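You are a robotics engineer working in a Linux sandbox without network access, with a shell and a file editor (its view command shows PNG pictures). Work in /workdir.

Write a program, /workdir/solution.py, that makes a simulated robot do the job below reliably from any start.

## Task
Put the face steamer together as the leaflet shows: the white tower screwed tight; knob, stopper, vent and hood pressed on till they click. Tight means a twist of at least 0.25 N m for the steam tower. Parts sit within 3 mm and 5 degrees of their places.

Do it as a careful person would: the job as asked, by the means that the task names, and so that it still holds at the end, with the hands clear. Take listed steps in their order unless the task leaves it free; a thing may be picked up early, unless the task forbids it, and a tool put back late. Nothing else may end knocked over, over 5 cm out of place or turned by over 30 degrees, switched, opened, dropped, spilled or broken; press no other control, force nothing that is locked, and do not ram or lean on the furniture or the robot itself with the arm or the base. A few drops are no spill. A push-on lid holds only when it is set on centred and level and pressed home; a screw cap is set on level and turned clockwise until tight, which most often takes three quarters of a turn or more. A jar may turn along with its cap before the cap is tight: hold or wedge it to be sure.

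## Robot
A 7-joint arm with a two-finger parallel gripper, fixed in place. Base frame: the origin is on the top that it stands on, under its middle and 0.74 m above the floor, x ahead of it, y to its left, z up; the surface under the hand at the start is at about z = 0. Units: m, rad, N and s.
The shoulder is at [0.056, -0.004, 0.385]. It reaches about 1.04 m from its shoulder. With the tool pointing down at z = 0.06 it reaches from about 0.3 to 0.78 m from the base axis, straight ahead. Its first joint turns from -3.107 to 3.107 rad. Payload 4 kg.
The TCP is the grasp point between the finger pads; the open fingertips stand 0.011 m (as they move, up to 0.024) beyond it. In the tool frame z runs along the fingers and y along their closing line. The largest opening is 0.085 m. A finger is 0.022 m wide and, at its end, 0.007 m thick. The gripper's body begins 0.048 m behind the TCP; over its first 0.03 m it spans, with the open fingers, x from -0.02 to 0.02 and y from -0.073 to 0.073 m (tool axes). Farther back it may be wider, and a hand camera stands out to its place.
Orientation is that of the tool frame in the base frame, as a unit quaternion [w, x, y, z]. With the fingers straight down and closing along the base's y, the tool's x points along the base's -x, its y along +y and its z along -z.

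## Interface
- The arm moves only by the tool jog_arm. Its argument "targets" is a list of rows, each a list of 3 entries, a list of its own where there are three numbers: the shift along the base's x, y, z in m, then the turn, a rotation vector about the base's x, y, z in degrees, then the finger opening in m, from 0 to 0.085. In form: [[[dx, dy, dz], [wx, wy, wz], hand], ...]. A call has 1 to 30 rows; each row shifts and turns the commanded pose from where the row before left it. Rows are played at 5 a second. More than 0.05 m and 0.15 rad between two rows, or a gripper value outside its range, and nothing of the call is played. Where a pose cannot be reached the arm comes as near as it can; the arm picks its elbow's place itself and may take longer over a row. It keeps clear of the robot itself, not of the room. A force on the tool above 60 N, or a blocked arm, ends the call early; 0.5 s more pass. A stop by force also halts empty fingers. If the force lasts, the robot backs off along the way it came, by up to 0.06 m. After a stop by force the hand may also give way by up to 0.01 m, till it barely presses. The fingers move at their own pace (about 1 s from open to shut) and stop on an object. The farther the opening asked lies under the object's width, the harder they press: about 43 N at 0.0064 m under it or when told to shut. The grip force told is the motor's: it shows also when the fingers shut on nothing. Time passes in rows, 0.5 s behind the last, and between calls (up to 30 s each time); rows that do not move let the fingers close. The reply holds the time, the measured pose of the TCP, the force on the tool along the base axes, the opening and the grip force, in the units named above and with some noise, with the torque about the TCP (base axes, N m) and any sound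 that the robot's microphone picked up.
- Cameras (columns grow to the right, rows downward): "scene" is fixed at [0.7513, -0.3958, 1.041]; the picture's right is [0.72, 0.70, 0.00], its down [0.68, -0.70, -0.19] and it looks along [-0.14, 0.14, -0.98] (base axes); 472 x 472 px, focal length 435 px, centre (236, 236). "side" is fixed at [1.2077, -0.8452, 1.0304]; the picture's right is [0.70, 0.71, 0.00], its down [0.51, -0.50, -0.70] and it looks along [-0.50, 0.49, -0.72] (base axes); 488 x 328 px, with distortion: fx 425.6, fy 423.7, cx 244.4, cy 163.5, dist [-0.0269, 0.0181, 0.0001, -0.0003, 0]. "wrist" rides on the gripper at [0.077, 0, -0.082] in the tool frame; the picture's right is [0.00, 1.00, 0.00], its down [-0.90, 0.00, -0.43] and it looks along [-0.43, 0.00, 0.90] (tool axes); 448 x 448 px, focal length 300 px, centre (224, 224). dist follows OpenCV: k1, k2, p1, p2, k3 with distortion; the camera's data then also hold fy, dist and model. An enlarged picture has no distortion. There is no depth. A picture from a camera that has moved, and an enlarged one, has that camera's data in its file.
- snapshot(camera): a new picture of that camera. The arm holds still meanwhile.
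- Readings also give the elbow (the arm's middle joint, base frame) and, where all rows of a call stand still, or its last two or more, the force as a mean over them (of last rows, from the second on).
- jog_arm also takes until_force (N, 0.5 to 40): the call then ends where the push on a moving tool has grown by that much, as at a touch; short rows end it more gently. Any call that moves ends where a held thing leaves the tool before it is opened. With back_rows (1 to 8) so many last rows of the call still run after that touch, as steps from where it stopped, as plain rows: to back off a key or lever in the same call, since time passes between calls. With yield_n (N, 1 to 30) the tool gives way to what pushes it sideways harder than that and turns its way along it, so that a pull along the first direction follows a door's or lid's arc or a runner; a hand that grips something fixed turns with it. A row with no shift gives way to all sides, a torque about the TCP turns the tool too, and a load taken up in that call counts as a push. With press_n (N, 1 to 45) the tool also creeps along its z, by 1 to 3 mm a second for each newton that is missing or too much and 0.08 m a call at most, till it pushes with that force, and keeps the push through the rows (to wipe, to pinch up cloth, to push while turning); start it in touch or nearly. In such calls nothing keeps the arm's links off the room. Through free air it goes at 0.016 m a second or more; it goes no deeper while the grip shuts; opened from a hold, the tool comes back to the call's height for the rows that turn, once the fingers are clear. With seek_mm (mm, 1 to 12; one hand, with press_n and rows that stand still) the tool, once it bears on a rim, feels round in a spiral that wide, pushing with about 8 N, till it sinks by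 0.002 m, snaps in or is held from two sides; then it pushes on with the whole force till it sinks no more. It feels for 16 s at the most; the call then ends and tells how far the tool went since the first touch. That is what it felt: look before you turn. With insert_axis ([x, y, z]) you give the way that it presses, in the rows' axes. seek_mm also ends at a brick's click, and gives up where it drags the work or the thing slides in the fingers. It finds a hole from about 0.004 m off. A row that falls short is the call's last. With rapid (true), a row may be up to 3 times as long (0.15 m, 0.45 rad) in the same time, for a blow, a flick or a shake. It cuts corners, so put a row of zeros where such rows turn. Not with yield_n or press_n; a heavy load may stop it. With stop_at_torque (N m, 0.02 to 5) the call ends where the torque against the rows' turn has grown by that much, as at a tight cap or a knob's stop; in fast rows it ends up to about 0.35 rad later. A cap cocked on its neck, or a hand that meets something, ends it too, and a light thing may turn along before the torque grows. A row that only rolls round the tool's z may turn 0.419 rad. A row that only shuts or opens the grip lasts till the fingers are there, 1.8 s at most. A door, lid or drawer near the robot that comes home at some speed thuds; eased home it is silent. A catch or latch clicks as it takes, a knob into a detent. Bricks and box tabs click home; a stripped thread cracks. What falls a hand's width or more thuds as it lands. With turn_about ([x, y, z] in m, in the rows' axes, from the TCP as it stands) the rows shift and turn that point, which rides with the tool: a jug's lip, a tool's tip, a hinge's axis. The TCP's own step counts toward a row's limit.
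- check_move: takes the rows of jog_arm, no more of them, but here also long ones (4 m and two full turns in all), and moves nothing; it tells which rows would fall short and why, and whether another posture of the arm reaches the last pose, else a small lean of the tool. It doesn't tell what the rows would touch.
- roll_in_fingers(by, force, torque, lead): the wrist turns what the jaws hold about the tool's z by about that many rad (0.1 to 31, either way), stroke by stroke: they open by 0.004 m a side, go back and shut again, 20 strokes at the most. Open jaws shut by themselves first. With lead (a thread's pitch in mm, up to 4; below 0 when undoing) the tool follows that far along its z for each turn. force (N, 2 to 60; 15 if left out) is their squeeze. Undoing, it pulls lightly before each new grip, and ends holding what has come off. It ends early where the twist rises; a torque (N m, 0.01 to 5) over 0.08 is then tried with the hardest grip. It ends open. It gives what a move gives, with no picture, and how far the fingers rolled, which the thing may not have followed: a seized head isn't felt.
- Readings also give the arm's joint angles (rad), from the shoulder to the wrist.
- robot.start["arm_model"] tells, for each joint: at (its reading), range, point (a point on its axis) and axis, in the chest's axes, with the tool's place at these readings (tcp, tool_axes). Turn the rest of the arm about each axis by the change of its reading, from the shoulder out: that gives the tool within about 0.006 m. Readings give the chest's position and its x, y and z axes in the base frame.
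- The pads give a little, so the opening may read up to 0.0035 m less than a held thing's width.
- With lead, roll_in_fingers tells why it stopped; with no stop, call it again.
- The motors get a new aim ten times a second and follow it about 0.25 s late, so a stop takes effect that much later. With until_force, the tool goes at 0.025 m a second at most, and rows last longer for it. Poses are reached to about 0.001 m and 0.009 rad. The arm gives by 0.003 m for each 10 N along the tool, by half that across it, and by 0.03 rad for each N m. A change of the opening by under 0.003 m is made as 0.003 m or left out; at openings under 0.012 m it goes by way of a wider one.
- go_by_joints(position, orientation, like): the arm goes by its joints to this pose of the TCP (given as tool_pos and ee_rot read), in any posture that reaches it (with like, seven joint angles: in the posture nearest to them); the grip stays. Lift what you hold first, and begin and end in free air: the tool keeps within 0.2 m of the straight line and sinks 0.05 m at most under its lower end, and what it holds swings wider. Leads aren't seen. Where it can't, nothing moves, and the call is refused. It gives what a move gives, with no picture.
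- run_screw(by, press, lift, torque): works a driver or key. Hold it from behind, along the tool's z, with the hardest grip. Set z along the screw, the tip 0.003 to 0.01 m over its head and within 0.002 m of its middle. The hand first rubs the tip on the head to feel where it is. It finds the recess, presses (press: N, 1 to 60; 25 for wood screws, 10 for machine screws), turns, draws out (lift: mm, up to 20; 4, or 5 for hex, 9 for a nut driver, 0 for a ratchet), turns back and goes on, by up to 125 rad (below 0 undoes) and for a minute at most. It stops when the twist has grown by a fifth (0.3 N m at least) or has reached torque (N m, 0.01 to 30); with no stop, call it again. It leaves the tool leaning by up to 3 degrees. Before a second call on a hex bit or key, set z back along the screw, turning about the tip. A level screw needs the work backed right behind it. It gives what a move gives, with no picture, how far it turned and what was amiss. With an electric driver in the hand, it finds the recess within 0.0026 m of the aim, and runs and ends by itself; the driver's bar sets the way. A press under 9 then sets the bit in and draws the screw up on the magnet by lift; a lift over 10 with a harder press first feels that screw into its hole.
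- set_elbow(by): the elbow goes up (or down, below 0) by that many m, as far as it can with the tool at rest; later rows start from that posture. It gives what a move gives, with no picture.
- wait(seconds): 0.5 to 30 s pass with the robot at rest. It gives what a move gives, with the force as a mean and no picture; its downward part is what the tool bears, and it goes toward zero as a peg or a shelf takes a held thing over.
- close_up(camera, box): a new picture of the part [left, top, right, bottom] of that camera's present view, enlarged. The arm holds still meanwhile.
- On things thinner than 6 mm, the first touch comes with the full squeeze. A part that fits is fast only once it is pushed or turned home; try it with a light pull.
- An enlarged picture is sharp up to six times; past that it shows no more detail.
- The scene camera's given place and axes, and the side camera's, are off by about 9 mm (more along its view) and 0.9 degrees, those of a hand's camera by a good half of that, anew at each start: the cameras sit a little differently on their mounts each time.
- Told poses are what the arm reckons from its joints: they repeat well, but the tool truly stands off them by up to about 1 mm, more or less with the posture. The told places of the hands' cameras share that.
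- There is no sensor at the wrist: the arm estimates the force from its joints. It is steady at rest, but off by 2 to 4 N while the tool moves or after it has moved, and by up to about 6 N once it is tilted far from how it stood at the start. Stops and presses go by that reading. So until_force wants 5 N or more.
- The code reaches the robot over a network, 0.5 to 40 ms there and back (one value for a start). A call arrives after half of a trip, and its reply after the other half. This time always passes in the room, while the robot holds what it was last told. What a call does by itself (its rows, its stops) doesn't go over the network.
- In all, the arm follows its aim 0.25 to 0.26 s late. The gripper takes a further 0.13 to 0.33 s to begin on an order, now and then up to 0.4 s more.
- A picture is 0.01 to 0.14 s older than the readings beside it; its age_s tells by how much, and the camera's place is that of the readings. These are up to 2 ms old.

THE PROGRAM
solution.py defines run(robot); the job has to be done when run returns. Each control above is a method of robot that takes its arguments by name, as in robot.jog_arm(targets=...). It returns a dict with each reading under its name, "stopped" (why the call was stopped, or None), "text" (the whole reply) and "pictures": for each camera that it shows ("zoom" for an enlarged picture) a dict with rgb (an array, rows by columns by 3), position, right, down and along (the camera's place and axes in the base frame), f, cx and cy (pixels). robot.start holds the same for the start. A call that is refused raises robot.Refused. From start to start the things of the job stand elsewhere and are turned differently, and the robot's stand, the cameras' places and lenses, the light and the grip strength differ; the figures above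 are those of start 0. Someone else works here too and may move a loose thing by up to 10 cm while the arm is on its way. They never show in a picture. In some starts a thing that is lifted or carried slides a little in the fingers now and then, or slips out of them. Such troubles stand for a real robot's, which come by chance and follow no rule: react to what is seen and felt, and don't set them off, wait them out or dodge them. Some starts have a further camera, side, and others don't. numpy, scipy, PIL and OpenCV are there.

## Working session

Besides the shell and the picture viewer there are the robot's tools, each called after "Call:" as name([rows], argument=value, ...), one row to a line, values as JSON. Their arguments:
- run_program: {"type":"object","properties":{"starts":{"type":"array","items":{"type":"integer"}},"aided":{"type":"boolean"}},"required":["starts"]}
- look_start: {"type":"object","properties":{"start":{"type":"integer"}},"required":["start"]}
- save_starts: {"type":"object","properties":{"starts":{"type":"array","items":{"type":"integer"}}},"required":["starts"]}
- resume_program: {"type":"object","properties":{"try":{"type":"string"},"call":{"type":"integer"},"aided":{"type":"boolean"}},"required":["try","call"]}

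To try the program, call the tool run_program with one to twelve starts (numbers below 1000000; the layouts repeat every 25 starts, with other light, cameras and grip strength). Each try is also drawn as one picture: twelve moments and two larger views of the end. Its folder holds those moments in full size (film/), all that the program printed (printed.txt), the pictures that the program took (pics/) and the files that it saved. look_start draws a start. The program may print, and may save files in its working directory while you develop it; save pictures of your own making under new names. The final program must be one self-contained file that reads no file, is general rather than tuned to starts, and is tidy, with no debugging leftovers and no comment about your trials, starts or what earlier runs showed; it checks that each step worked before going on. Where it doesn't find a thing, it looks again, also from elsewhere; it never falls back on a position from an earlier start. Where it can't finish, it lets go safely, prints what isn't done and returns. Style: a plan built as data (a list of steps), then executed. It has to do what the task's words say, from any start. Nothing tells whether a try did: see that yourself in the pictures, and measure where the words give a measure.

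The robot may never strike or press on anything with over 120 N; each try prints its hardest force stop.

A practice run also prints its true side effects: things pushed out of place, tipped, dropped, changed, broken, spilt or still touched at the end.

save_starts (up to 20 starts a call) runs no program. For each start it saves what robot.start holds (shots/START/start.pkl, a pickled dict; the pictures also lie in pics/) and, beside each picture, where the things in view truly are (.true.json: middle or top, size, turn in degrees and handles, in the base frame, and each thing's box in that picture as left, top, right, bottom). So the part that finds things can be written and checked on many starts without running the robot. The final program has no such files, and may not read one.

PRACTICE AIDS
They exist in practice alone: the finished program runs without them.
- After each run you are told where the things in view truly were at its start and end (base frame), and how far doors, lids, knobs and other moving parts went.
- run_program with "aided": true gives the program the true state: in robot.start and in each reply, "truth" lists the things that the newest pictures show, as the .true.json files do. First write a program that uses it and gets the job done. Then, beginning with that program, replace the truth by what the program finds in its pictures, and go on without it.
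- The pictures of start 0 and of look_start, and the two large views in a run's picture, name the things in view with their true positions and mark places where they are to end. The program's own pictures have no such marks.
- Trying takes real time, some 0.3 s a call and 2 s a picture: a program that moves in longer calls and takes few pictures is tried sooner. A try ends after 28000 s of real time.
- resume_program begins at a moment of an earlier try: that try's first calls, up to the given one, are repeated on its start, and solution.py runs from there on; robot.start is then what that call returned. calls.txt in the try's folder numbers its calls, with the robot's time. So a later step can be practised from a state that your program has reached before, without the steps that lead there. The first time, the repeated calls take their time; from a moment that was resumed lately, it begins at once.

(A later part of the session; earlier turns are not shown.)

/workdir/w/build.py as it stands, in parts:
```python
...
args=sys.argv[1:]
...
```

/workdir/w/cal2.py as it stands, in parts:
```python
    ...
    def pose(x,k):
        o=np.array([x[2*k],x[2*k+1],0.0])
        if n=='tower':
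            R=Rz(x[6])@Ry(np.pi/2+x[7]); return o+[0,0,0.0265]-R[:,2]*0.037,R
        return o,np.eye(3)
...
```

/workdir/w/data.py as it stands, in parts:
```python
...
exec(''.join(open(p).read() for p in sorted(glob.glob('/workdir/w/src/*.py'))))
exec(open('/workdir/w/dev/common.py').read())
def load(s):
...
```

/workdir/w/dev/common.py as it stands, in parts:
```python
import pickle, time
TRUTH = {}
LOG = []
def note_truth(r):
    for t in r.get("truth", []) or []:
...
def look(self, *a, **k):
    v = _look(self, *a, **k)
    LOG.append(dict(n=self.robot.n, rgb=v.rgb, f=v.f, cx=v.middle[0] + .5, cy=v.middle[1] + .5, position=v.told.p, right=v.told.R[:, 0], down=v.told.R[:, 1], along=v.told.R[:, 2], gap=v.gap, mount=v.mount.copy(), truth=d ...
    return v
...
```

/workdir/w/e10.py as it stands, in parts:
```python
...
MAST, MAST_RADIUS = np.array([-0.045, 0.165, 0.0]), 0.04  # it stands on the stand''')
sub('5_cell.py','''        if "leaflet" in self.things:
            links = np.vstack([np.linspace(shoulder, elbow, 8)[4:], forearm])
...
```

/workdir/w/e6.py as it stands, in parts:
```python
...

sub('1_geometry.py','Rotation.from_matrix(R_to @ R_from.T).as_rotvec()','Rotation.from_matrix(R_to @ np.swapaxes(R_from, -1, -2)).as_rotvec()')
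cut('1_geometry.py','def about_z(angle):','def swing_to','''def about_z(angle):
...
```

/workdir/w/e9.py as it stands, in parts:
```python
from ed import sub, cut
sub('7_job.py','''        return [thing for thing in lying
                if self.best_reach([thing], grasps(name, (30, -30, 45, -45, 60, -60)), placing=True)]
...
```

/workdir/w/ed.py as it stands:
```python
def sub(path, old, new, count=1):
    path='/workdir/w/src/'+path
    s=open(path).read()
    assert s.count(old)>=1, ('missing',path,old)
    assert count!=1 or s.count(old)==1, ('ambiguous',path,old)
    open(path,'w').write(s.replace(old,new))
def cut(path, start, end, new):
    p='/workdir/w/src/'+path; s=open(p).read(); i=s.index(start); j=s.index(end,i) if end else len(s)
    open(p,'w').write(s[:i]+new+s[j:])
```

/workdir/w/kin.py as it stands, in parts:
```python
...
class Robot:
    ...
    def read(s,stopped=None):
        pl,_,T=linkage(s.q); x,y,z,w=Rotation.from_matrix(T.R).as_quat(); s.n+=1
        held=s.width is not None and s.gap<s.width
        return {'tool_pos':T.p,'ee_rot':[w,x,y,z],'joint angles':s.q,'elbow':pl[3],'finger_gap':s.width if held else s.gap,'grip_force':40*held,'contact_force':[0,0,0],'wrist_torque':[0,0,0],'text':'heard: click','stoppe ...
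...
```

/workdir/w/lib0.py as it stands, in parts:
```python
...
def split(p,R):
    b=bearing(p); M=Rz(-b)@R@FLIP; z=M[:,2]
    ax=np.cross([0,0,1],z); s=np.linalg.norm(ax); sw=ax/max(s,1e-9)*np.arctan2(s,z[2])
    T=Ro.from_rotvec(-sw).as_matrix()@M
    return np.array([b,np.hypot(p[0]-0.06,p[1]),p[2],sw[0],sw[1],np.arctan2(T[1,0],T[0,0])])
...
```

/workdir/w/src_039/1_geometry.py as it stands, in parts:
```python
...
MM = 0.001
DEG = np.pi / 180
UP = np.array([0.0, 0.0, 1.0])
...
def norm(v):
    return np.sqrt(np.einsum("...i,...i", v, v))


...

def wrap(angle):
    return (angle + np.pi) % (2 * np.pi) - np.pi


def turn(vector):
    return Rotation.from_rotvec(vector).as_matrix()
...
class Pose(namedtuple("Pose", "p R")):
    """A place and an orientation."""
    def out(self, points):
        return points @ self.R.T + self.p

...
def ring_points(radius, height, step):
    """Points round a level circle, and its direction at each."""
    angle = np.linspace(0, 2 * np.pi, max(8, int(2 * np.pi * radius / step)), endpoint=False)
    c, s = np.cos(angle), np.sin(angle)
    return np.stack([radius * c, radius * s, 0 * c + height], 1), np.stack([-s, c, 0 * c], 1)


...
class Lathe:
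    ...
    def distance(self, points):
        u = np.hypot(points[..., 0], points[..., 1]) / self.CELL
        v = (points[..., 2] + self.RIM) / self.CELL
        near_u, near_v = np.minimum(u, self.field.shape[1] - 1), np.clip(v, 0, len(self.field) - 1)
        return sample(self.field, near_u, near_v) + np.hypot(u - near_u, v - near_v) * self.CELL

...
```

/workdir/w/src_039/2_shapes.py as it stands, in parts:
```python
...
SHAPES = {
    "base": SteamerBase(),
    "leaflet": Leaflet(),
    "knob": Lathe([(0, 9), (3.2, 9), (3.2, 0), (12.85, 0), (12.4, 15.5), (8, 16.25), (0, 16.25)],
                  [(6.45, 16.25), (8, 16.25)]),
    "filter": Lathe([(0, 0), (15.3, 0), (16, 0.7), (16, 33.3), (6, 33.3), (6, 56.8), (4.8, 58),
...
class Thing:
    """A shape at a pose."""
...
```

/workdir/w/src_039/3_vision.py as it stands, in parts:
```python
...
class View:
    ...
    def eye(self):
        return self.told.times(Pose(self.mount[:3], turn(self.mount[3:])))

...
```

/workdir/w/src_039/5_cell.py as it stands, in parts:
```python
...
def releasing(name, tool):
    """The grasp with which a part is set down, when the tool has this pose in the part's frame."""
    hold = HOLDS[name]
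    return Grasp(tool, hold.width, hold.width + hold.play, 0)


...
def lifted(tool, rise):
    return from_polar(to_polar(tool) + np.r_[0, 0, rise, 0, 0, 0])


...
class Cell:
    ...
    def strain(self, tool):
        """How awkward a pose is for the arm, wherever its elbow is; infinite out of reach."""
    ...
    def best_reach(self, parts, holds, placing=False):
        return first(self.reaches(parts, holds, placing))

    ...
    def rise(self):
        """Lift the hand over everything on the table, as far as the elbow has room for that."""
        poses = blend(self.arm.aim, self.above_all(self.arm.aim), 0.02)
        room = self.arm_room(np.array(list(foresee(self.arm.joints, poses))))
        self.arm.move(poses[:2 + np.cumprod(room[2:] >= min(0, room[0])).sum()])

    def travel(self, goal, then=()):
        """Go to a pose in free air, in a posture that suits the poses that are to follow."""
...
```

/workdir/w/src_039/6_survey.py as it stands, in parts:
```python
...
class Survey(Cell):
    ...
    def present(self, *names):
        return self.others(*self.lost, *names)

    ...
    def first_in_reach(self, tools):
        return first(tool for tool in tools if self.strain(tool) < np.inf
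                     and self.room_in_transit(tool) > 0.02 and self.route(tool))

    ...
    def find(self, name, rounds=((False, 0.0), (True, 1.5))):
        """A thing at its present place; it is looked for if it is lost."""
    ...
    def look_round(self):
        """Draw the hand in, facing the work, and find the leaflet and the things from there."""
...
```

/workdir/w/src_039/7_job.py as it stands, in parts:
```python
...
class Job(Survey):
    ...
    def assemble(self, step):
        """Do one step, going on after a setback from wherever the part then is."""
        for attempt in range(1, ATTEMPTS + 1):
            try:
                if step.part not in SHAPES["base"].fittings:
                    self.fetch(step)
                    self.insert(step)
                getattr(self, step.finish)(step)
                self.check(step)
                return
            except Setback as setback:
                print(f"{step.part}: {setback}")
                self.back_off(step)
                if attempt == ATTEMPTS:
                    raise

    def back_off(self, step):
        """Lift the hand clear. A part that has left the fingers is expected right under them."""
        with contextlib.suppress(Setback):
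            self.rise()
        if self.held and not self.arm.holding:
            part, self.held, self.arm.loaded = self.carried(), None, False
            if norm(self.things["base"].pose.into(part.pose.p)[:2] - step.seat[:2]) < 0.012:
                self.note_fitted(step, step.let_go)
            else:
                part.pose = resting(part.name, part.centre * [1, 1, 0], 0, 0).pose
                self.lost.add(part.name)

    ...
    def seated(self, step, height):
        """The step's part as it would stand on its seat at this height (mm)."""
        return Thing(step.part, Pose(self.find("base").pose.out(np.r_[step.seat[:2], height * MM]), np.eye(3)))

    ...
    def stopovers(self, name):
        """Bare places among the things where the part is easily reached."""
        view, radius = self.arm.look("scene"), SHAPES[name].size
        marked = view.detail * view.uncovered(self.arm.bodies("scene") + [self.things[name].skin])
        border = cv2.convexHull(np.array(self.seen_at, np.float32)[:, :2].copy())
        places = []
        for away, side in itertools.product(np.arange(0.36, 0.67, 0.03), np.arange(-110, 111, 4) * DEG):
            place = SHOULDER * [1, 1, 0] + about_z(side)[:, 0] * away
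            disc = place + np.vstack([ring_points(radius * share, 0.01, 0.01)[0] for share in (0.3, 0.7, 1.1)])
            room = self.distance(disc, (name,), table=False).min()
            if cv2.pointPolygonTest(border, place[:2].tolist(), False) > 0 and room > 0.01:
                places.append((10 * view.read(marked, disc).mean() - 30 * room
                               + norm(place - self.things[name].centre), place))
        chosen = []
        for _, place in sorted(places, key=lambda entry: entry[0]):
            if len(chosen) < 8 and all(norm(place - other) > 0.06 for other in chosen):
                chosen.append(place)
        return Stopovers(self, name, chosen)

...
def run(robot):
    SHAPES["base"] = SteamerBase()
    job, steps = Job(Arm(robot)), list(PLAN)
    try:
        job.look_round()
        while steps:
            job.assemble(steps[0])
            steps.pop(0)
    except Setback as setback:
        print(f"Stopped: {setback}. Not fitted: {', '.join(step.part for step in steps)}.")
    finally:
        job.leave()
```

```bash
cd /workdir; grep -l crack runs/*/trace.txt; grep twist runs/039_start25/say.txt; n=$(grep twist runs/039_start25/say.txt | tail -1 | tr -d '[' | cut -d']' -f1); sed -n "$((n-45)),$((n+1))p" runs/039_start25/trace.txt | sed "s/{.*}//; s/q\[.*\] \[/[/" | cut -c1-190
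```

```text
[331] twist 24 False [0.39, 0.29, -0.09] 114.0
[344] twist 24 False [0.17, 0.03, -0.01] 114.1
[356] twist 24 False [0.32, -0.12, 0.03] 114.2
[368] twist 24 False [0.0, -0.04, -0.01] 113.3
[380] twist 24 False [-0.12, -0.05, -0.01] 113.0
[407] twist 24 False [-0.4, 0.16, -0.06] 113.0
[424] twist 24 True [-0.01, 0.2, 0.37] 112.4
379 jog_arm 2 [0. 0. 0.] 0.0456  | t530.3 p[ 468.  -206.9  114.7] F[-5.4, 1.2, 15.5] M[0.26, 0.21, 0.03] g0.0526 36.2 ['mean force: [-5.06, 0.93, 14.42]']
380 jog_arm 24 [0. 0. 0.] 0.0456  | t535.7 p[ 468.1 -204.8  113. ] F[-6.8, 6.6, 15.3] M[-0.12, -0.05, -0.01] g0.0526 35.3 []
381 jog_arm 4 [0. 0. 0.] 0.0456  | t537.0 p[ 468.1 -204.8  113. ] F[-3.0, 4.6, 1.9] M[0.0, -0.18, -0.07] g0.0526 34.7 ['mean force: [-3.6, 4.96, 4.02]']
382 jog_arm 1 [0. 0. 0.] 0.0656  | t538.6 p[ 468.1 -204.8  113. ] F[-1.0, 0.3, 1.8] M[-0.07, -0.1, -0.05] g0.0655 0.0 ['mean force: [-1.06, 0.45, 1.87]']
383 jog_arm 25 [ 0.2 -1.7  2. ] 0.0656  | t544.2 p[ 468.5 -208.6  115.4] F[0.7, -0.1, 0.3] M[-0.09, 0.31, -0.09] g0.0655 0.0 []
384 close_up     | tNone p0 FNone MNone gNone None q0 
385 jog_arm 1 [ 0.3 -0.2 -0. ] 0.0656  | t545.4 p[ 468.6 -208.9  116.4] F[0.5, 0.2, -0.4] M[-0.14, 0.25, -0.06] g0.0655 0.0 []
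386 jog_arm 1 [ 0.   1.6 -1. ] 0.0656  | t546.1 p[ 468.7 -207.9  114.9] F[-0.7, -2.3, -0.3] M[0.28, -0.05, -0.12] g0.0655 0.1 []
387 jog_arm 1 [-0.   0.9  0.1] 0.0656  | t546.9 p[ 469.3 -206.3  115. ] F[-1.7, -0.6, -0.7] M[0.04, -0.19, -0.14] g0.0655 0.1 []
388 jog_arm 1 [0. 0. 0.] 0.0456  | t548.2 p[ 468.5 -206.3  115.2] F[-3.7, 0.2, 0.9] M[0.13, -0.13, -0.19] g0.0526 35.3 ['mean force: [-2.83, -0.12, 0.24]']
389 jog_arm 2 [0. 0. 0.] 0.0456  | t549.1 p[ 468.5 -206.3  115.2] F[-4.8, 1.2, 0.6] M[-0.22, -0.43, -0.12] g0.0526 35.1 ['mean force: [-3.93, 0.33, 1.1]']
390 jog_arm 2 [0. 0. 0.] 0.0456  | t550.1 p[ 468.5 -206.3  115.2] F[-7.3, 3.3, 15.9] M[0.1, 0.04, -0.05] g0.0526 35.4 ['mean force: [-6.69, 3.11, 11.99]']
391 jog_arm 2 [0. 0. 0.] 0.0456  | t551.0 p[ 468.5 -206.3  115.2] F[-6.3, 3.3, 12.2] M[0.05, -0.15, -0.11] g0.0526 35.3 ['mean force: [-6.97, 3.3, 13.91]']
392 jog_arm 2 [0. 0. 0.] 0.0456  | t552.0 p[ 468.5 -206.3  115.2] F[-7.3, 3.3, 15.4] M[0.1, -0.08, -0.11] g0.0526 35.5 ['mean force: [-7.15, 3.35, 14.36]']
393 jog_arm 24 [0. 0. 0.] 0.0456  | t554.5 p[ 469.1 -205.9  113.5] F[0.1, -1.1, 1.0] M[0.24, 0.39, 0.01] g0.0529 37.2 ['stopped in row 11: the torque grew by the amount asked; the commanded 
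394 jog_arm 3 [ 0. -0.  0.] 0.0456  | t555.6 p[ 469.1 -205.9  113.5] F[-4.8, 1.9, 15.5] M[0.12, 0.19, -0.07] g0.0529 37.6 ['mean force: [-4.31, 1.84, 14.66]']
395 jog_arm 3 [ 0. -0.  0.] 0.0456  | t556.8 p[ 469.1 -205.9  113.4] F[-5.4, 2.1, 15.9] M[-0.02, 0.25, -0.05] g0.0529 37.4 ['mean force: [-4.81, 2.04, 14.71]']
396 jog_arm 3 [ 0. -0.  0.] 0.0456  | t557.9 p[ 469.1 -205.9  113.4] F[-3.4, 1.1, 13.1] M[0.23, 0.09, -0.13] g0.0529 36.7 ['mean force: [-3.62, 1.26, 13.68]']
397 jog_arm 3 [ 0. -0.  0.] 0.0456  | t559.1 p[ 469.1 -205.9  113.4] F[-2.5, 1.2, 12.2] M[-0.18, 0.34, -0.11] g0.0529 37.4 ['mean force: [-2.67, 1.04, 13.33]']
398 jog_arm 3 [ 0. -0.  0.] 0.0456  | t560.2 p[ 469.3 -205.9  113.3] F[-4.6, 0.6, 13.1] M[0.22, -0.1, -0.16] g0.0529 36.8 ['mean force: [-4.61, 0.61, 14.3]']
399 jog_arm 3 [ 0. -0.  0.] 0.0456  | t561.4 p[ 469.3 -205.9  113.3] F[-3.9, 1.6, 15.2] M[0.22, 0.03, -0.1] g0.0529 37.5 ['mean force: [-4.08, 1.82, 14.75]']
400 jog_arm 3 [ 0. -0.  0.] 0.0456  | t562.5 p[ 469.4 -205.9  113.1] F[-3.9, 0.7, 11.7] M[0.26, -0.1, -0.15] g0.0526 35.0 ['mean force: [-3.89, 1.08, 12.83]']
401 jog_arm 3 [ 0. -0.  0.] 0.0456  | t563.6 p[ 469.5 -205.9  113.1] F[-5.2, 1.9, 12.0] M[-0.11, -0.06, -0.13] g0.0526 34.3 ['mean force: [-5.23, 1.98, 13.12]']
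402 jog_arm 3 [ 0. -0.  0.] 0.0456  | t564.8 p[ 469.4 -205.9  113. ] F[-6.0, 1.2, 14.6] M[-0.04, -0.09, -0.07] g0.0526 34.8 ['mean force: [-5.89, 0.89, 14.44]']
403 jog_arm 3 [ 0. -0.  0.] 0.0456  | t565.9 p[ 469.4 -205.9  113. ] F[-4.8, 0.3, 11.7] M[0.29, -0.28, -0.13] g0.0526 34.5 ['mean force: [-5.3, 0.51, 12.95]']
404 jog_arm 3 [ 0. -0.  0.] 0.0456  | t567.0 p[ 469.5 -205.9  113. ] F[-4.8, 2.4, 13.1] M[0.03, -0.03, -0.05] g0.0526 34.4 ['mean force: [-5.05, 2.26, 13.45]']
405 jog_arm 3 [ 0. -0.  0.] 0.0456  | t568.2 p[ 469.6 -206.4  113.1] F[-5.1, 2.9, 15.3] M[0.04, 0.06, -0.04] g0.0526 35.7 ['mean force: [-4.75, 2.7, 14.05]']
406 jog_arm 3 [ 0. -0.  0.] 0.0456  | t569.3 p[ 469.6 -206.4  113.1] F[-3.9, 2.1, 12.3] M[-0.26, 0.2, -0.01] g0.0526 34.9 ['mean force: [-3.94, 1.92, 13.25]']
407 jog_arm 3 [ 0. -0.  0.] 0.0456  | t570.5 p[ 469.6 -206.4  113. ] F[-3.5, 2.8, 11.7] M[-0.4, 0.16, -0.06] g0.0526 34.8 ['mean force: [-3.53, 2.73, 12.94]']
408 jog_arm 4 [0. 0. 0.] 0.0456  | t571.8 p[ 469.6 -206.4  112.8] F[0.1, 0.6, 4.9] M[0.44, 0.02, 0.05] g0.0526 35.5 ['mean force: [-0.59, 1.01, 4.28]']
409 jog_arm 1 [0. 0. 0.] 0.0656  | t573.0 p[ 469.3 -206.1  112.1] F[1.1, -0.6, 0.4] M[-0.09, 0.23, -0.03] g0.0655 0.0 ['mean force: [1.37, -0.25, 1.15]']
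410 jog_arm 13 [-1.  -0.3  2.2] 0.0656  | t576.1 p[ 468.1 -205.8  115. ] F[0.1, 0.0, 0.5] M[-0.01, 0.0, -0.12] g0.0655 0.0 []
411 close_up     | tNone p0 FNone MNone gNone None q0 
412 jog_arm 1 [ 0.9 -0.3  0. ] 0.0656  | t577.2 p[ 468.5 -207.2  114.5] F[0.3, 0.1, 0.3] M[0.0, 0.1, -0.07] g0.0655 0.0 []
413 jog_arm 1 [0.7 0.2 0.4] 0.0656  | t577.9 p[ 469.5 -206.6  114.8] F[-1.1, 0.0, 0.1] M[-0.02, -0.13, -0.08] g0.0655 0.0 []
414 jog_arm 1 [0. 0. 0.] 0.0456  | t579.3 p[ 469.5 -206.5  114.9] F[-1.2, 0.6, 0.6] M[-0.13, -0.06, -0.03] g0.0526 35.4 ['mean force: [-1.02, 0.08, 0.34]']
415 jog_arm 2 [0. 0. 0.] 0.0456  | t580.2 p[ 469.5 -206.5  114.9] F[-1.5, 0.6, 0.0] M[-0.25, -0.34, -0.06] g0.0526 35.6 ['mean force: [-0.96, 0.21, 0.9]']
416 jog_arm 2 [0. 0. 0.] 0.0456  | t581.1 p[ 469.5 -206.5  114.9] F[-4.8, 1.6, 15.7] M[0.12, 0.2, -0.12] g0.0526 34.8 ['mean force: [-4.04, 1.33, 11.73]']
417 jog_arm 2 [0. 0. 0.] 0.0456  | t582.1 p[ 469.5 -206.5  114.9] F[-4.6, 1.6, 13.0] M[0.06, 0.02, -0.03] g0.0526 35.4 ['mean force: [-4.56, 1.53, 14.07]']
418 jog_arm 2 [0. 0. 0.] 0.0456  | t583.0 p[ 469.5 -206.5  114.9] F[-4.8, 1.4, 15.0] M[0.11, 0.09, -0.14] g0.0526 35.9 ['mean force: [-4.74, 1.58, 14.65]']
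419 jog_arm 24 [0. 0. 0.] 0.0456  | t584.1 p[ 468.8 -207.4  113.8] F[-1.6, -1.7, -0.5] M[-0.03, 0.12, -0.19] g0.0526 34.9 ['stopped in row 3: the torque grew by the amount asked; the command
420 jog_arm 3 [-0.  0.  0.] 0.0456  | t585.3 p[ 468.9 -207.3  113.8] F[-6.6, -0.9, 16.1] M[-0.12, 0.17, 0.18] g0.0526 34.5 ['mean force: [-6.78, -0.96, 16.44]']
421 jog_arm 3 [-0.  0.  0.] 0.0456  | t586.4 p[ 469.  -207.1  113.5] F[-5.5, 0.6, 14.0] M[-0.16, 0.5, 0.7] g0.0526 35.7 ['mean force: [-5.3, 0.15, 14.03]']
422 jog_arm 3 [-0.  0.  0.] 0.0456  | t587.5 p[ 469.  -207.   113.1] F[-5.0, 0.2, 14.9] M[-0.04, 0.54, 0.64] g0.0526 35.8 ['mean force: [-4.52, 0.2, 13.16]']
423 jog_arm 3 [-0.  0.  0.] 0.0456  | t588.7 p[ 469.1 -206.9  112.6] F[-3.8, -0.7, 12.6] M[-0.02, 0.32, 0.64] g0.0529 36.8 ['mean force: [-4.89, -0.69, 13.85]']
424 jog_arm 3 [0. 0. 0.] 0.0456  | t589.8 p[ 469.2 -206.7  112.4] F[-4.7, -0.5, 14.1] M[-0.01, 0.2, 0.37] g0.0529 37.5 ['mean force: [-4.84, -0.35, 14.41]']
425 jog_arm 4 [0. 0. 0.] 0.0456  | t591.2 p[ 469.3 -206.7  112.3] F[-1.3, -0.3, 3.3] M[-0.18, 0.07, 0.51] g0.0529 37.2 ['mean force: [-1.39, -1.3, 3.46]']
```

```bash
cd /workdir/w; PYTHONPATH=. python3 - <<'E'
from ed import sub, cut
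sub('7_job.py','''            try:
                if step.part not in SHAPES["base"].fittings:
''','''            try:
                if not self.calibrated:
                    self.look_round()
                if step.part not in SHAPES["base"].fittings:
''')
sub('7_job.py','''        job.look_round()
        while steps:''','''        while steps:''')
sub('7_job.py','''        with contextlib.suppress(Setback):
            self.rise()

    # ----- taking''','''        with contextlib.suppress(Setback):
            self.rise()
            away = self.first_in_reach(lifted(self.arm.aim, rise) for rise in (0.1, 0.07, 0.04))
            if away:
                self.travel(away)

    # ----- taking''')
E
cd ..; python3 w/build.py -o/tmp/plain.py; cat > /tmp/lint.py <<'E'
import ast,re,sys,collections
src=open('/tmp/plain.py').read(); tree=ast.parse(src)
words=collections.Counter(re.findall(r'[A-Za-z_]\w*',src))
defs=set()
for n in ast.walk(tree):
    if isinstance(n,(ast.FunctionDef,ast.ClassDef)): defs.add(n.name)
    elif isinstance(n,ast.Name) and isinstance(n.ctx,ast.Store): defs.add(n.id)
    elif isinstance(n,ast.Attribute) and isinstance(n.ctx,ast.Store): defs.add(n.attr)
    elif isinstance(n,ast.alias): defs.add((n.asname or n.name).split('.')[0])
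    elif isinstance(n,ast.arg): defs.add(n.arg)
print('once:',[d for d in defs if words[d]==1])
for f in ast.walk(tree):
    if isinstance(f,ast.FunctionDef):
        st={n.id for n in ast.walk(f) if isinstance(n,ast.Name) and isinstance(n.ctx,ast.Store)}|{a.arg for a in f.args.args}
        ld={n.id for n in ast.walk(f) if isinstance(n,ast.Name) and isinstance(n.ctx,ast.Load)}
        u=st-ld-{'_','self'}
        if u: print(f.name,u)
L=src.split('\n'); print(len(L),'lines; >100:',sum(len(l)>100 for l in L),'>110:',sum(len(l)>110 for l in L),'max',max(map(len,L)))
for i,l in enumerate(L):
    if len(l)>110: print(i+1,len(l),l)
print([i for i in range(len(L)-3) if not any(L[i:i+3])])
E
python3 /tmp/lint.py; cat w/kinall.sh; sed -n 1,200p w/kin.py | tail -40
```

```text
once: ['wrap', 'run']
outline {'eye'}
rest {'step'}
2112 lines; >100: 87 >110: 8 max 114
1077 111     return np.arctan2(pose.R[2, 1], pose.R[2, 0]) + np.add.outer([0, 180], [0, -15, 15, -30, 30]).ravel() * DEG
1188 112         waiting = sorted((self.strain(tool) + grasp.cost, index) for index, (_, grasp, tool) in enumerate(ways))
1254 111         return room.min() >= min(0, room[0]) - 0.005 and norm(stray).max() < 0.15 and stray[:, 2].min() > -0.04
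1659 111         return Thing(step.part, Pose(self.find("base").pose.out(np.r_[step.seat[:2], height * MM]), np.eye(3)))
1670 114         return self.best_reach([self.seated(step, step.let_go)], [releasing(step.part, grasp.tool)], placing=True)
1680 111             disc = place + np.vstack([ring_points(radius * share, 0.01, 0.01)[0] for share in (0.3, 0.7, 1.1)])
2062 113         view, others = self.look(expected.centre + UP * 0.005, 1.3 * expected.shape.size + 0.012), self.present()
2074 114             for _, shift in best_shifts(trial, view, others, rise / 2 + 0.003, 0.0015, np.array([UP, 0 * UP]), 1):
[679]
#!/bin/bash
cd /workdir
timeout 560 python3 w/kin.py $1 0 1 2 3 4 5 6 7 8 9 > /tmp/k0.txt 2>&1 &
timeout 560 python3 w/kin.py $1 10 11 12 13 14 15 16 17 18 19 > /tmp/k1.txt 2>&1
wait; cat /tmp/k0.txt /tmp/k1.txt | cut -c1-${2:-330}
    def pick(s,reach):
        s.arm.robot.width=HOLDS[reach.part.name].width; s.log.append(f"{reach.part.name[:4]}{reach.part.tilt/DEG:.0f}:{reach.cost:.1f}/{np.arccos(-reach.tool.R[2,2])/DEG:.0f}" if reach.part.tilt>0.1 or reach.cost>2 else '')
        super().pick(reach)
    def let_go(s): super().let_go(); s.arm.robot.width=None
    def screw(s,step): s.arm.robot.width=HOLDS['tower'].width; s.k=0; super().screw(step); s.arm.robot.width=None
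    def twist(s,tools): s.arm.follow(tools); s.k+=1; s.log.append(f'tw{len(tools)}'*(s.k==1)); return s.k==5
mode=int(sys.argv[1])
for st_no in map(int,sys.argv[2:]):
    t0=time.process_time(); st=load(st_no); SHAPES['base']=SteamerBase(); rb=Robot(st); job=rb.job=Dry(Arm(rb)); job.log=[]; job.n0=0
    job.things={n:true_thing(n) for n in LOOKS}; job.things['base'].pose=Pose(job.things['base'].pose.p*[1,1,0],job.things['base'].pose.R)
    L=Pose(*leaf[st_no]); job.lost=set(); job.calibrated=True; job.seen_at=[t.centre for t in job.things.values()]
    rng=np.random.default_rng(mode*100+st_no)
    for n in LOOKS if mode else ():
        if n!='base':
            for _ in range(50):
                t=resting(n,job.things[n].centre*[1,1,0]+rng.normal(size=3)*[0.03,0.03,0],rng.choice(LOOKS[n].tilts)*DEG,rng.uniform(0,7))
                if job.distance(t.skin,(n,),table=False).min()>0.01 and Thing('leaflet',L).distance(t.skin).min()>0.01: job.things[n]=t; break
    out=io.StringIO(); sh=L.into(SHOULDER)
    with contextlib.redirect_stdout(out):
        job.look_round(); n0=job.n0
        for n in LOOKS:
            tool=job.vantage(job.things[n].centre*[1,1,0],0)
            if tool is None: print('no vantage',n)
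            else: job.travel(tool)
        ATTEMPTS=3
        for step in PLAN:
            try: job.assemble(step)
            except Setback as e:
                job.held=None; rb.width=None; job.note_fitted(step,step.home)
    P=np.array(rb.path); worst=[]
    # rod: 0.33 ahead of the shoulder where the robot is by the wall, else anywhere near its usual place
    xs=[sh[0]+0.33,sh[0]+0.4,sh[0]-0.3] if job.tuck else [-0.26,-0.2,-0.14]
    rod=np.vstack([[x,y,0.685+max(0,-0.26-y)] for x in xs for y in np.arange(-0.42,0.11,0.02)]); rod=L.out(rod)
    for q in P:
        a,b,c=linkage(q)[0][1::2]; pts=np.vstack([np.linspace(a,b,8),np.linspace(b,c,12)]); worst.append(min(norm(pts[:,None]-rod).min(),Leaflet.WALL-L.into(pts)[:,1].max())-0.052)
    sw=np.array([swing(q) for q in P])/DEG; ex=np.abs(P)-[3.054,2.199,3.054,2.53,3.054,2.042,3.054]
    print(st_no,'tuck',job.tuck,'cal',job.k0,'calls',rb.n,'hops',rb.hops,'%.0fs'%rb.t,'lamp %.0f/%.0f/%.0f'%(worst[0]*1000,min(worst[8:n0])*1000,min(worst[n0:])*1000),'sw %.0f..%.0f'%(sw[n0:].min(),sw[n0:].max()),'lim %.2f'%ex.max(),'cpu %.0f'%(time.process_time()-t0),' '.join(filter(None,job.log)),[l for l in out.getvalue().split('\n') if l and 'in place' not in l] or '',flush=True)
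    i,j=np.unravel_index(ex.argmax(),ex.shape); k=n0+int(np.argmin(worst[n0:]))
    if ex.max()>-0.02: print('   lim',i,'joint',j+1,rb.tags[i],P[i].round(2),'polar',to_polar(linkage(P[i])[2]).round(2),'sw',sw[i].round())
    if worst[k]<0.01: print('   lamp',k,rb.tags[k],P[k].round(2),'polar',to_polar(linkage(P[k])[2]).round(2),'sw',sw[k].round())
```

```bash
cd /workdir/w; PYTHONPATH=. python3 - <<'E'
from ed import sub, cut
sub('1_geometry.py','''def wrap(angle):
    return (angle + np.pi) % (2 * np.pi) - np.pi


''','')
sub('5_cell.py','''    return np.arctan2(pose.R[2, 1], pose.R[2, 0]) + np.add.outer([0, 180], [0, -15, 15, -30, 30]).ravel() * DEG
''','''    level = np.arctan2(pose.R[2, 1], pose.R[2, 0])
    return level + np.add.outer([0, 180], [0, -15, 15, -30, 30]).ravel() * DEG
''')
sub('5_cell.py','''        waiting = sorted((self.strain(tool) + grasp.cost, index) for index, (_, grasp, tool) in enumerate(ways))
''','''        waiting = sorted((self.strain(tool) + grasp.cost, index)
                         for index, (_, grasp, tool) in enumerate(ways))
''')
sub('5_cell.py','''        return room.min() >= min(0, room[0]) - 0.005 and norm(stray).max() < 0.15 and stray[:, 2].min() > -0.04
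''','''        straight = norm(stray).max() < 0.15 and stray[:, 2].min() > -0.04
        return straight and room.min() >= min(0, room[0]) - 0.005
''')
sub('7_job.py','''        return Thing(step.part, Pose(self.find("base").pose.out(np.r_[step.seat[:2], height * MM]), np.eye(3)))
''','''        foot = self.find("base").pose.out(np.r_[step.seat[:2], height * MM])
        return Thing(step.part, Pose(foot, np.eye(3)))
''')
sub('7_job.py','''        return self.best_reach([self.seated(step, step.let_go)], [releasing(step.part, grasp.tool)], placing=True)
''','''        part = self.seated(step, step.let_go)
        return self.best_reach([part], [releasing(step.part, grasp.tool)], placing=True)
''')
sub('7_job.py','''        places = []
        for away, side in''','''        rings = np.vstack([ring_points(radius * share, 0.01, 0.01)[0] for share in (0.3, 0.7, 1.1)])
        places = []
        for away, side in''')
sub('7_job.py','''            disc = place + np.vstack([ring_points(radius * share, 0.01, 0.01)[0] for share in (0.3, 0.7, 1.1)])
            room = self.distance(disc, (name,), table=False).min()
''','''            room = self.distance(place + rings, (name,), table=False).min()
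''')
sub('7_job.py','view.read(marked, disc).mean()','view.read(marked, place + rings).mean()')
sub('7_job.py','''        view, others = self.look(expected.centre + UP * 0.005, 1.3 * expected.shape.size + 0.012), self.present()
''','''        view = self.look(expected.centre + UP * 0.005, 1.3 * expected.shape.size + 0.012)
        others, upward = self.present(), np.array([UP, 0 * UP])
''')
sub('7_job.py','rise / 2 + 0.003, 0.0015, np.array([UP, 0 * UP]), 1):','rise / 2 + 0.003, 0.0015, upward, count=1):')
s=open('src/3_vision.py').read().rstrip('\n')+'\n'; open('src/3_vision.py','w').write(s)
for f in ['3_vision','4_arm']:
    s=open(f'src/{f}.py').read(); print(f,repr(s[:5]),repr(s[-5:]))
s=open('dev/common.py').read(); open('dev/common.py','w').write(s.replace("TRUTH = {}\n","TRUTH = {}\nwrap = lambda a: (a + np.pi) % (2 * np.pi) - np.pi\n",1))
E
cd ..; python3 w/build.py -o/tmp/plain.py; python3 /tmp/lint.py; grep -n -B3 "^# ------" /tmp/plain.py | cut -c1-60 | head -60
```

```text
3_vision '\n# --' 'aks]\n'
4_arm '\n# --' 'gap)\n'
once: ['run']
outline {'eye'}
rest {'step'}
2113 lines; >100: 80 >110: 0 max 110
[]
25-    """Something did not work as planned; the step may be
26-
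27-
28:# -------------------------------------------------------
--
182-        return joined(pieces)
183-
184-
185:# ------------------------------------------------------
--
339-        return self.shape.distance(self.pose.into(points
340-
341-
342:# ------------------------------------------------------
--
469-    return Pose(place, about_z(side) @ R)
470-
471-
472:# ------------------------------------------------------
--
675-    return [(scores[peak], shifts[peak]) for peak in pea
676-
677-
678:# ------------------------------------------------------
--
809-    return Thing("leaflet", best_leaflet(views, signs, r
810-                                         level_grid(0.02
811-
812:# ------------------------------------------------------
--
1011-        return View(reply["pictures"]["zoom"], mount, g
1012-
1013-
1014:# -----------------------------------------------------
--
1316-        self.travel(reach.over, blend(reach.over, reach
1317-
1318-
1319:# -----------------------------------------------------
--
1541-        raise Setback("the hand's camera can't be calib
1542-
1543-
1544:# -----------------------------------------------------
```

```bash
cd /workdir; python3 - <<'E'
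p='w/src/4_arm.py'; s=open(p).read(); open(p,'w').write('\n'+s)
E
python3 w/build.py w/dev/common.py w/dev/watch.py; OMP_NUM_THREADS=1 timeout 500 python3 w/kin.py 0 3 14 18 | cut -c1-250
```

```text
3 tuck 1.0 cal 6 calls 337 hops 72 172s lamp 2/56/34 sw 0..56 lim -0.15 cpu 13 towe90:2.2/45 tw24 
14 tuck 1.0 cal 6 calls 345 hops 80 181s lamp 137/82/24 sw -12..56 lim -0.08 cpu 11 towe90:1.9/30 tw24 
18 tuck 1.0 cal 6 calls 338 hops 73 173s lamp 120/87/36 sw 0..47 lim -0.04 cpu 11 towe90:3.5/23 tw24 
```

Call:
run_program(starts=[27,30,32,35,39,41,42,44], aided=true)

```text
start 27: the program ran to its end; ended at 792 s after 593 calls; force stops 0; side effects: none; picture: runs/043_start27/film.png
truly, at the start (base frame, m): steamer base middle [0.405, 0.196, 0.036], turned -144.0 degrees; scale filter middle [0.418, 0.002, 0.029], turned -6.0 degrees; teal boiler seal middle [0.602, 0.093, 0.004], turned -56.0 degrees; aroma cup middle [0.583, -0.025, 0.015], turned -108.0 degrees; lemon scent wick middle [0.511, -0.061, 0.018], turned 111.0 degrees; blue water tank middle [0.696, 0.509, 0.046], turned 2.0 degrees; timer knob middle [0.526, 0.135, 0.008], turned -154.0 degrees; steam tower middle [0.334, -0.1, 0.027], turned 47.0 degrees; purple steam vent middle [0.731, 0.372, 0.018], turned 131.0 degrees; steam hood middle [0.575, 0.362, 0.033], turned 40.0 degrees; tank stopper middle [0.698, 0.292, 0.01], turned -159.0 degrees; steamer leaflet middle [0.353, 0.504, 0.133], turned 46.0 degrees
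truly, at the end (base frame, m): steamer base middle [0.405, 0.196, 0.036], turned -144.0 degrees; scale filter middle [0.444, 0.215, 0.057], turned 10.0 degrees; teal boiler seal middle [0.444, 0.215, 0.056], turned -42.0 degrees; aroma cup middle [0.444, 0.215, 0.127], turned -78.0 degrees; lemon scent wick middle [0.444, 0.215, 0.134], turned 142.0 degrees; blue water tank middle [0.373, 0.157, 0.074], turned 31.0 degrees; timer knob middle [0.377, 0.221, 0.062], turned -138.0 degrees; steam tower middle [0.444, 0.215, 0.097], turned -171.0 degrees; purple steam vent middle [0.444, 0.215, 0.139], turned 131.0 degrees; steam hood middle [0.444, 0.215, 0.16], turned 25.0 degrees; tank stopper middle [0.373, 0.157, 0.121], turned -160.0 degrees; steamer leaflet middle [0.353, 0.504, 0.133], turned 46.0 degrees
knob: in place
filter: it stands 2 mm too high
filter: in place
seal: things have been moved
seal: in place
tower: in place
cup: in place
wick: in place
tank: in place
stopper: in place
vent: in place
hood: in place

start 30: the program ran to its end; ended at 823 s after 678 calls; force stops 0; side effects: none; picture: runs/043_start30/film.png
truly, at the start (base frame, m): steamer base middle [0.329, 0.294, 0.036], turned 112.0 degrees; scale filter middle [0.468, 0.208, 0.029], turned -141.0 degrees; teal boiler seal middle [0.35, 0.077, 0.004], turned -100.0 degrees; aroma cup middle [0.174, 0.279, 0.015], turned 17.0 degrees; lemon scent wick middle [0.185, 0.351, 0.018], turned 83.0 degrees; blue water tank middle [0.432, 0.134, 0.046], turned 79.0 degrees; timer knob middle [0.848, 0.161, 0.008], turned 44.0 degrees; steam tower middle [0.199, 0.021, 0.027], turned 11.0 degrees; purple steam vent middle [0.602, 0.159, 0.018], turned -5.0 degrees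; steam hood middle [0.688, 0.35, 0.033], turned -109.0 degrees; tank stopper middle [0.645, 0.238, 0.01], turned 95.0 degrees
truly, at the end (base frame, m): steamer base middle [0.329, 0.294, 0.036], turned 111.0 degrees; scale filter middle [0.337, 0.252, 0.058], turned -126.0 degrees; teal boiler seal middle [0.337, 0.252, 0.056], turned -72.0 degrees; aroma cup middle [0.337, 0.252, 0.127], turned -13.0 degrees; lemon scent wick middle [0.337, 0.252, 0.134], turned 53.0 degrees; blue water tank middle [0.3, 0.336, 0.074], turned 124.0 degrees; timer knob middle [0.36, 0.315, 0.062], turned 59.0 degrees; steam tower middle [0.337, 0.252, 0.097], turned -144.0 degrees; purple steam vent middle [0.337, 0.252, 0.139], turned 25.0 degrees; steam hood middle [0.537, 0.122, 0.033], turned 108.0 degrees; tank stopper middle [0.3, 0.336, 0.121], turned 140.0 degrees
knob: in place
filter: in place
seal: things have been moved
seal: in place
tower: in place
cup: in place
wick: in place
tank: in place
stopper: in place
vent: in place
hood: the arm did not get where it should (the held thing left the tool; the commanded pose is now the measured one)
hood: there is no way to take it
hood: there is no way to take it
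hood: there is no way to take it
hood: there is no way to take it
hood: there is no way to take it
hood: there is no way to take it
hood: there is no way to take it
hood: there is no way to take it
hood: there is no way to take it
Stopped: there is no way to take it. Not fitted: hood.

start 32: the program ran to its end; ended at 1190 s after 951 calls; force stops 1, the hardest at 60 N; side effects: none; picture: runs/043_start32/film.png
truly, at the start (base frame, m): steamer base middle [0.643, 0.17, 0.036], turned -99.0 degrees; scale filter middle [0.515, 0.408, 0.029], turned -161.0 degrees; teal boiler seal middle [0.495, 0.289, 0.004], turned -80.0 degrees; aroma cup middle [0.157, 0.121, 0.015], turned 66.0 degrees; lemon scent wick middle [0.306, 0.251, 0.018], turned -124.0 degrees; blue water tank middle [0.726, 0.347, 0.046], turned 13.0 degrees; timer knob middle [0.776, 0.039, 0.008], turned 25.0 degrees; steam tower middle [0.385, 0.129, 0.027], turned -99.0 degrees; purple steam vent middle [0.62, 0.343, 0.018], turned 109.0 degrees; steam hood middle [0.871, 0.387, 0.033], turned -106.0 degrees; tank stopper middle [0.616, 0.435, 0.01], turned 130.0 degrees; red spindle cap middle [0.02, 0.388, 0.008], turned 0.0 degrees; mill crank middle [-0.018, 0.313, 0.012], turned 0.0 degrees; crank knob middle [-0.055, 0.398, 0.019], turned 0.0 degrees
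truly, at the end (base frame, m): steamer base middle [0.644, 0.17, 0.036], turned -99.0 degrees; scale filter middle [0.659, 0.211, 0.058], turned 169.0 degrees; teal boiler seal middle [0.659, 0.21, 0.056], turned -95.0 degrees; aroma cup middle [0.658, 0.211, 0.127], turned 140.0 degrees; lemon scent wick middle [0.658, 0.211, 0.134], turned -154.0 degrees; blue water tank middle [0.648, 0.119, 0.074], turned 8.0 degrees; timer knob middle [0.606, 0.168, 0.062], turned 25.0 degrees; steam tower middle [0.658, 0.21, 0.097], turned 12.0 degrees; purple steam vent middle [0.658, 0.21, 0.139], turned 94.0 degrees; steam hood middle [1.019, 0.243, 0.033], turned 154.0 degrees; tank stopper middle [0.648, 0.119, 0.121], turned -104.0 degrees; steamer leaflet middle [1.019, 0.527, 0.133], turned 48.0 degrees
knob: the arm did not get where it should (it fell short)
knob: the arm did not get where it should (the force on the tool passed its limit at 60 N (the readings are from after the stop); the commanded pose is now the measured one)
knob: in place
filter: in place
seal: in place
tower: in place
cup: in place
wick: in place
tank: in place
stopper: in place
vent: in place
hood: there is no way to take it
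hood: there is no way to take it
hood: there is no way to take it
hood: there is no way to take it
hood: there is no way to take it
hood: there is no way to take it
hood: there is no way to take it
hood: there is no way to take it
hood: there is no way to take it
hood: there is no way to take it
Stopped: there is no way to take it. Not fitted: hood.

start 35: the program ran to its end; ended at 818 s after 620 calls; force stops 0; side effects: none; picture: runs/043_start35/film.png
truly, at the start (base frame, m): steamer base middle [0.329, -0.062, 0.036], turned 74.0 degrees; scale filter middle [0.265, -0.387, 0.029], turned 7.0 degrees; teal boiler seal middle [0.263, -0.287, 0.004], turned 131.0 degrees; aroma cup middle [0.417, -0.212, 0.015], turned 42.0 degrees; lemon scent wick middle [0.453, -0.279, 0.018], turned 127.0 degrees; blue water tank middle [0.64, -0.178, 0.046], turned 79.0 degrees; timer knob middle [0.488, -0.085, 0.008], turned -55.0 degrees; steam tower middle [0.487, -0.4, 0.027], turned -41.0 degrees; purple steam vent middle [0.586, -0.389, 0.018], turned -167.0 degrees; steam hood middle [0.645, -0.061, 0.033], turned -82.0 degrees; tank stopper middle [0.807, -0.257, 0.01], turned -34.0 degrees; steamer leaflet middle [0.645, 0.112, 0.133], turned 0.0 degrees
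truly, at the end (base frame, m): steamer base middle [0.328, -0.062, 0.036], turned 74.0 degrees; scale filter middle [0.309, -0.1, 0.057], turned 51.0 degrees; teal boiler seal middle [0.309, -0.101, 0.056], turned -178.0 degrees; aroma cup middle [0.308, -0.1, 0.127], turned 57.0 degrees; lemon scent wick middle [0.308, -0.1, 0.134], turned 142.0 degrees; blue water tank middle [0.331, -0.011, 0.074], turned 106.0 degrees; timer knob middle [0.366, -0.065, 0.062], turned -55.0 degrees; steam tower middle [0.309, -0.1, 0.097], turned 155.0 degrees; purple steam vent middle [0.309, -0.1, 0.139], turned -152.0 degrees; steam hood middle [0.309, -0.1, 0.16], turned -112.0 degrees; tank stopper middle [0.331, -0.011, 0.121], turned 62.0 degrees
knob: in place
filter: in place
seal: things have been moved
seal: in place
tower: things have been moved
tower: in place
cup: in place
wick: in place
tank: in place
stopper: in place
vent: in place
hood: in place

start 39: the program ran to its end; ended at 786 s after 570 calls; force stops 0; side effects: none; picture: runs/043_start39/film.png
truly, at the start (base frame, m): steamer base middle [0.395, -0.202, 0.036], turned 0.0 degrees; scale filter middle [0.55, -0.272, 0.029], turned -5.0 degrees; teal boiler seal middle [0.372, -0.396, 0.004], turned -54.0 degrees; aroma cup middle [0.297, -0.103, 0.015], turned 11.0 degrees; lemon scent wick middle [0.236, -0.179, 0.018], turned -96.0 degrees; blue water tank middle [0.582, -0.199, 0.046], turned -118.0 degrees; timer knob middle [0.178, -0.241, 0.008], turned -119.0 degrees; steam tower middle [0.218, -0.387, 0.027], turned -82.0 degrees; purple steam vent middle [0.666, -0.379, 0.018], turned -123.0 degrees; steam hood middle [0.758, -0.186, 0.033], turned -8.0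 degrees; tank stopper middle [0.762, -0.31, 0.01], turned 10.0 degrees
truly, at the end (base frame, m): steamer base middle [0.395, -0.203, 0.036], turned 0.0 degrees; scale filter middle [0.354, -0.194, 0.058], turned -21.0 degrees; teal boiler seal middle [0.354, -0.195, 0.056], turned -39.0 degrees; aroma cup middle [0.353, -0.195, 0.127], turned 11.0 degrees; lemon scent wick middle [0.353, -0.195, 0.134], turned -66.0 degrees; blue water tank middle [0.446, -0.191, 0.074], turned -118.0 degrees; timer knob middle [0.403, -0.24, 0.062], turned -89.0 degrees; steam tower middle [0.353, -0.195, 0.097], turned 128.0 degrees; purple steam vent middle [0.353, -0.195, 0.139], turned -123.0 degrees; steam hood middle [0.353, -0.195, 0.16], turned -24.0 degrees; tank stopper middle [0.446, -0.191, 0.121], turned 11.0 degrees
knob: in place
filter: in place
seal: in place
tower: in place
cup: in place
wick: in place
tank: in place
stopper: in place
vent: in place
hood: in place

start 41: the program ran to its end; ended at 1978 s after 1347 calls; force stops 0; side effects: steamer tower on the floor; picture: runs/043_start41/film.png
truly, at the start (base frame, m): steamer base middle [0.463, -0.116, 0.036], turned -126.0 degrees; scale filter middle [0.343, -0.266, 0.029], turned 132.0 degrees; teal boiler seal middle [0.119, -0.254, 0.004], turned 23.0 degrees; aroma cup middle [0.206, -0.32, 0.015], turned 27.0 degrees; lemon scent wick middle [0.385, -0.421, 0.018], turned -107.0 degrees; blue water tank middle [0.616, -0.269, 0.046], turned -18.0 degrees; timer knob middle [0.467, -0.253, 0.008], turned 9.0 degrees; steam tower middle [0.22, -0.212, 0.027], turned 42.0 degrees; purple steam vent middle [0.468, -0.338, 0.018], turned 110.0 degrees; steam hood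 middle [0.752, -0.085, 0.033], turned -171.0 degrees; tank stopper middle [0.869, -0.3, 0.01], turned -20.0 degrees
truly, at the end (base frame, m): steamer base middle [0.463, -0.116, 0.036], turned -126.0 degrees; scale filter middle [0.494, -0.086, 0.058], turned 162.0 degrees; teal boiler seal middle [0.495, -0.087, 0.056], turned 70.0 degrees; aroma cup middle [0.206, -0.32, 0.015], turned 27.0 degrees; lemon scent wick middle [0.406, -0.462, 0.013], turned 50.0 degrees; blue water tank middle [0.616, -0.269, 0.046], turned -18.0 degrees; timer knob middle [0.429, -0.101, 0.062], turned 69.0 degrees; steam tower middle [0.5, -0.635, -0.713], turned 83.0 degrees; purple steam vent middle [0.471, -0.333, 0.018], turned 113.0 degrees; steam hood middle [0.749, -0.076, 0.033], turned -171.0 degrees; tank stopper middle [0.869, -0.3, 0.01], turned -20.0 degrees
knob: in place
filter: in place
seal: in place
tower: the arm did not get where it should (the held thing left the tool; the commanded pose is now the measured one)
tower: it is not on its seat
tower: the arm did not get where it should (stopped in row 4: the held thing left the tool; the commanded pose is now the measured one)
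tower: it is no longer where it was
tower: it is no longer where it was
tower: the tower can't be found
tower: the tower can't be found
tower: the tower can't be found
tower: the tower can't be found
tower: the tower can't be found
Stopped: the tower can't be found. Not fitted: tower, cup, wick, tank, stopper, vent, hood.

start 42: the program ran to its end; ended at 902 s after 648 calls; force stops 0; side effects: none; picture: runs/043_start42/film.png
truly, at the start (base frame, m): steamer base middle [0.487, 0.383, 0.036], turned 3.0 degrees; scale filter middle [0.448, 0.228, 0.029], turned 171.0 degrees; teal boiler seal middle [0.395, 0.125, 0.004], turned -161.0 degrees; aroma cup middle [0.386, 0.273, 0.015], turned 0.0 degrees; lemon scent wick middle [0.308, 0.192, 0.018], turned -50.0 degrees; blue water tank middle [0.619, 0.071, 0.046], turned 21.0 degrees; timer knob middle [0.863, 0.167, 0.008], turned 168.0 degrees; steam tower middle [0.533, 0.245, 0.027], turned 52.0 degrees; purple steam vent middle [0.718, 0.094, 0.018], turned -66.0 degrees; steam hood middle [0.808, 0.346, 0.033], turned 80.0 degrees; tank stopper middle [0.713, -0.009, 0.01], turned 4.0 degrees
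truly, at the end (base frame, m): steamer base middle [0.487, 0.383, 0.036], turned 2.0 degrees; scale filter middle [0.445, 0.389, 0.058], turned -175.0 degrees; teal boiler seal middle [0.445, 0.389, 0.056], turned -146.0 degrees; aroma cup middle [0.444, 0.389, 0.127], turned 0.0 degrees; lemon scent wick middle [0.445, 0.389, 0.134], turned -35.0 degrees; blue water tank middle [0.537, 0.397, 0.074], turned 66.0 degrees; timer knob middle [0.497, 0.346, 0.062], turned -133.0 degrees; steam tower middle [0.445, 0.389, 0.097], turned 161.0 degrees; purple steam vent middle [0.445, 0.389, 0.139], turned -36.0 degrees; steam hood middle [0.445, 0.389, 0.16], turned 108.0 degrees; tank stopper middle [0.537, 0.397, 0.121], turned 50.0 degrees; steamer leaflet middle [0.716, 0.56, 0.133], turned -1.0 degrees
knob: in place
filter: in place
seal: in place
tower: the arm did not get where it should (stopped in row 4: the held thing left the tool; the commanded pose is now the measured one)
tower: in place
cup: in place
wick: it is no longer where it was
wick: in place
tank: in place
stopper: in place
vent: in place
hood: in place

start 44: the program ran to its end; ended at 791 s after 604 calls; force stops 0; side effects: none; picture: runs/043_start44/film.png
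truly, at the start (base frame, m): steamer base middle [0.491, -0.057, 0.036], turned -54.0 degrees; scale filter middle [0.312, -0.108, 0.029], turned -160.0 degrees; teal boiler seal middle [0.21, 0.184, 0.004], turned 108.0 degrees; aroma cup middle [0.598, 0.022, 0.015], turned -107.0 degrees; lemon scent wick middle [0.481, 0.135, 0.018], turned -162.0 degrees; blue water tank middle [0.29, -0.187, 0.046], turned 172.0 degrees; timer knob middle [0.626, -0.202, 0.008], turned 106.0 degrees; steam tower middle [0.19, 0.045, 0.027], turned 114.0 degrees; purple steam vent middle [0.593, -0.384, 0.018], turned 81.0 degrees; steam hood middle [0.433, -0.255, 0.033], turned -3.0 degrees; tank stopper middle [0.772, -0.271, 0.01], turned -60.0 degrees; steamer leaflet middle [0.828, 0.018, 0.133], turned -44.0 degrees
truly, at the end (base frame, m): steamer base middle [0.491, -0.057, 0.036], turned -54.0 degrees; scale filter middle [0.474, -0.019, 0.057], turned -136.0 degrees; teal boiler seal middle [0.474, -0.019, 0.056], turned 58.0 degrees; aroma cup middle [0.474, -0.018, 0.127], turned -107.0 degrees; lemon scent wick middle [0.473, -0.019, 0.134], turned -177.0 degrees; blue water tank middle [0.531, -0.091, 0.074], turned -158.0 degrees; timer knob middle [0.466, -0.085, 0.062], turned 106.0 degrees; steam tower middle [0.473, -0.018, 0.097], turned 172.0 degrees; purple steam vent middle [0.473, -0.018, 0.139], turned 111.0 degrees; steam hood middle [0.473, -0.018, 0.16], turned 27.0 degrees; tank stopper middle [0.531, -0.091, 0.121], turned -60.0 degrees; steamer leaflet middle [0.828, 0.018, 0.133], turned -44.0 degrees
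knob: in place
filter: things have been moved
filter: in place
seal: in place
tower: in place
cup: in place
wick: in place
tank: in place
stopper: in place
vent: in place
hood: in place
```

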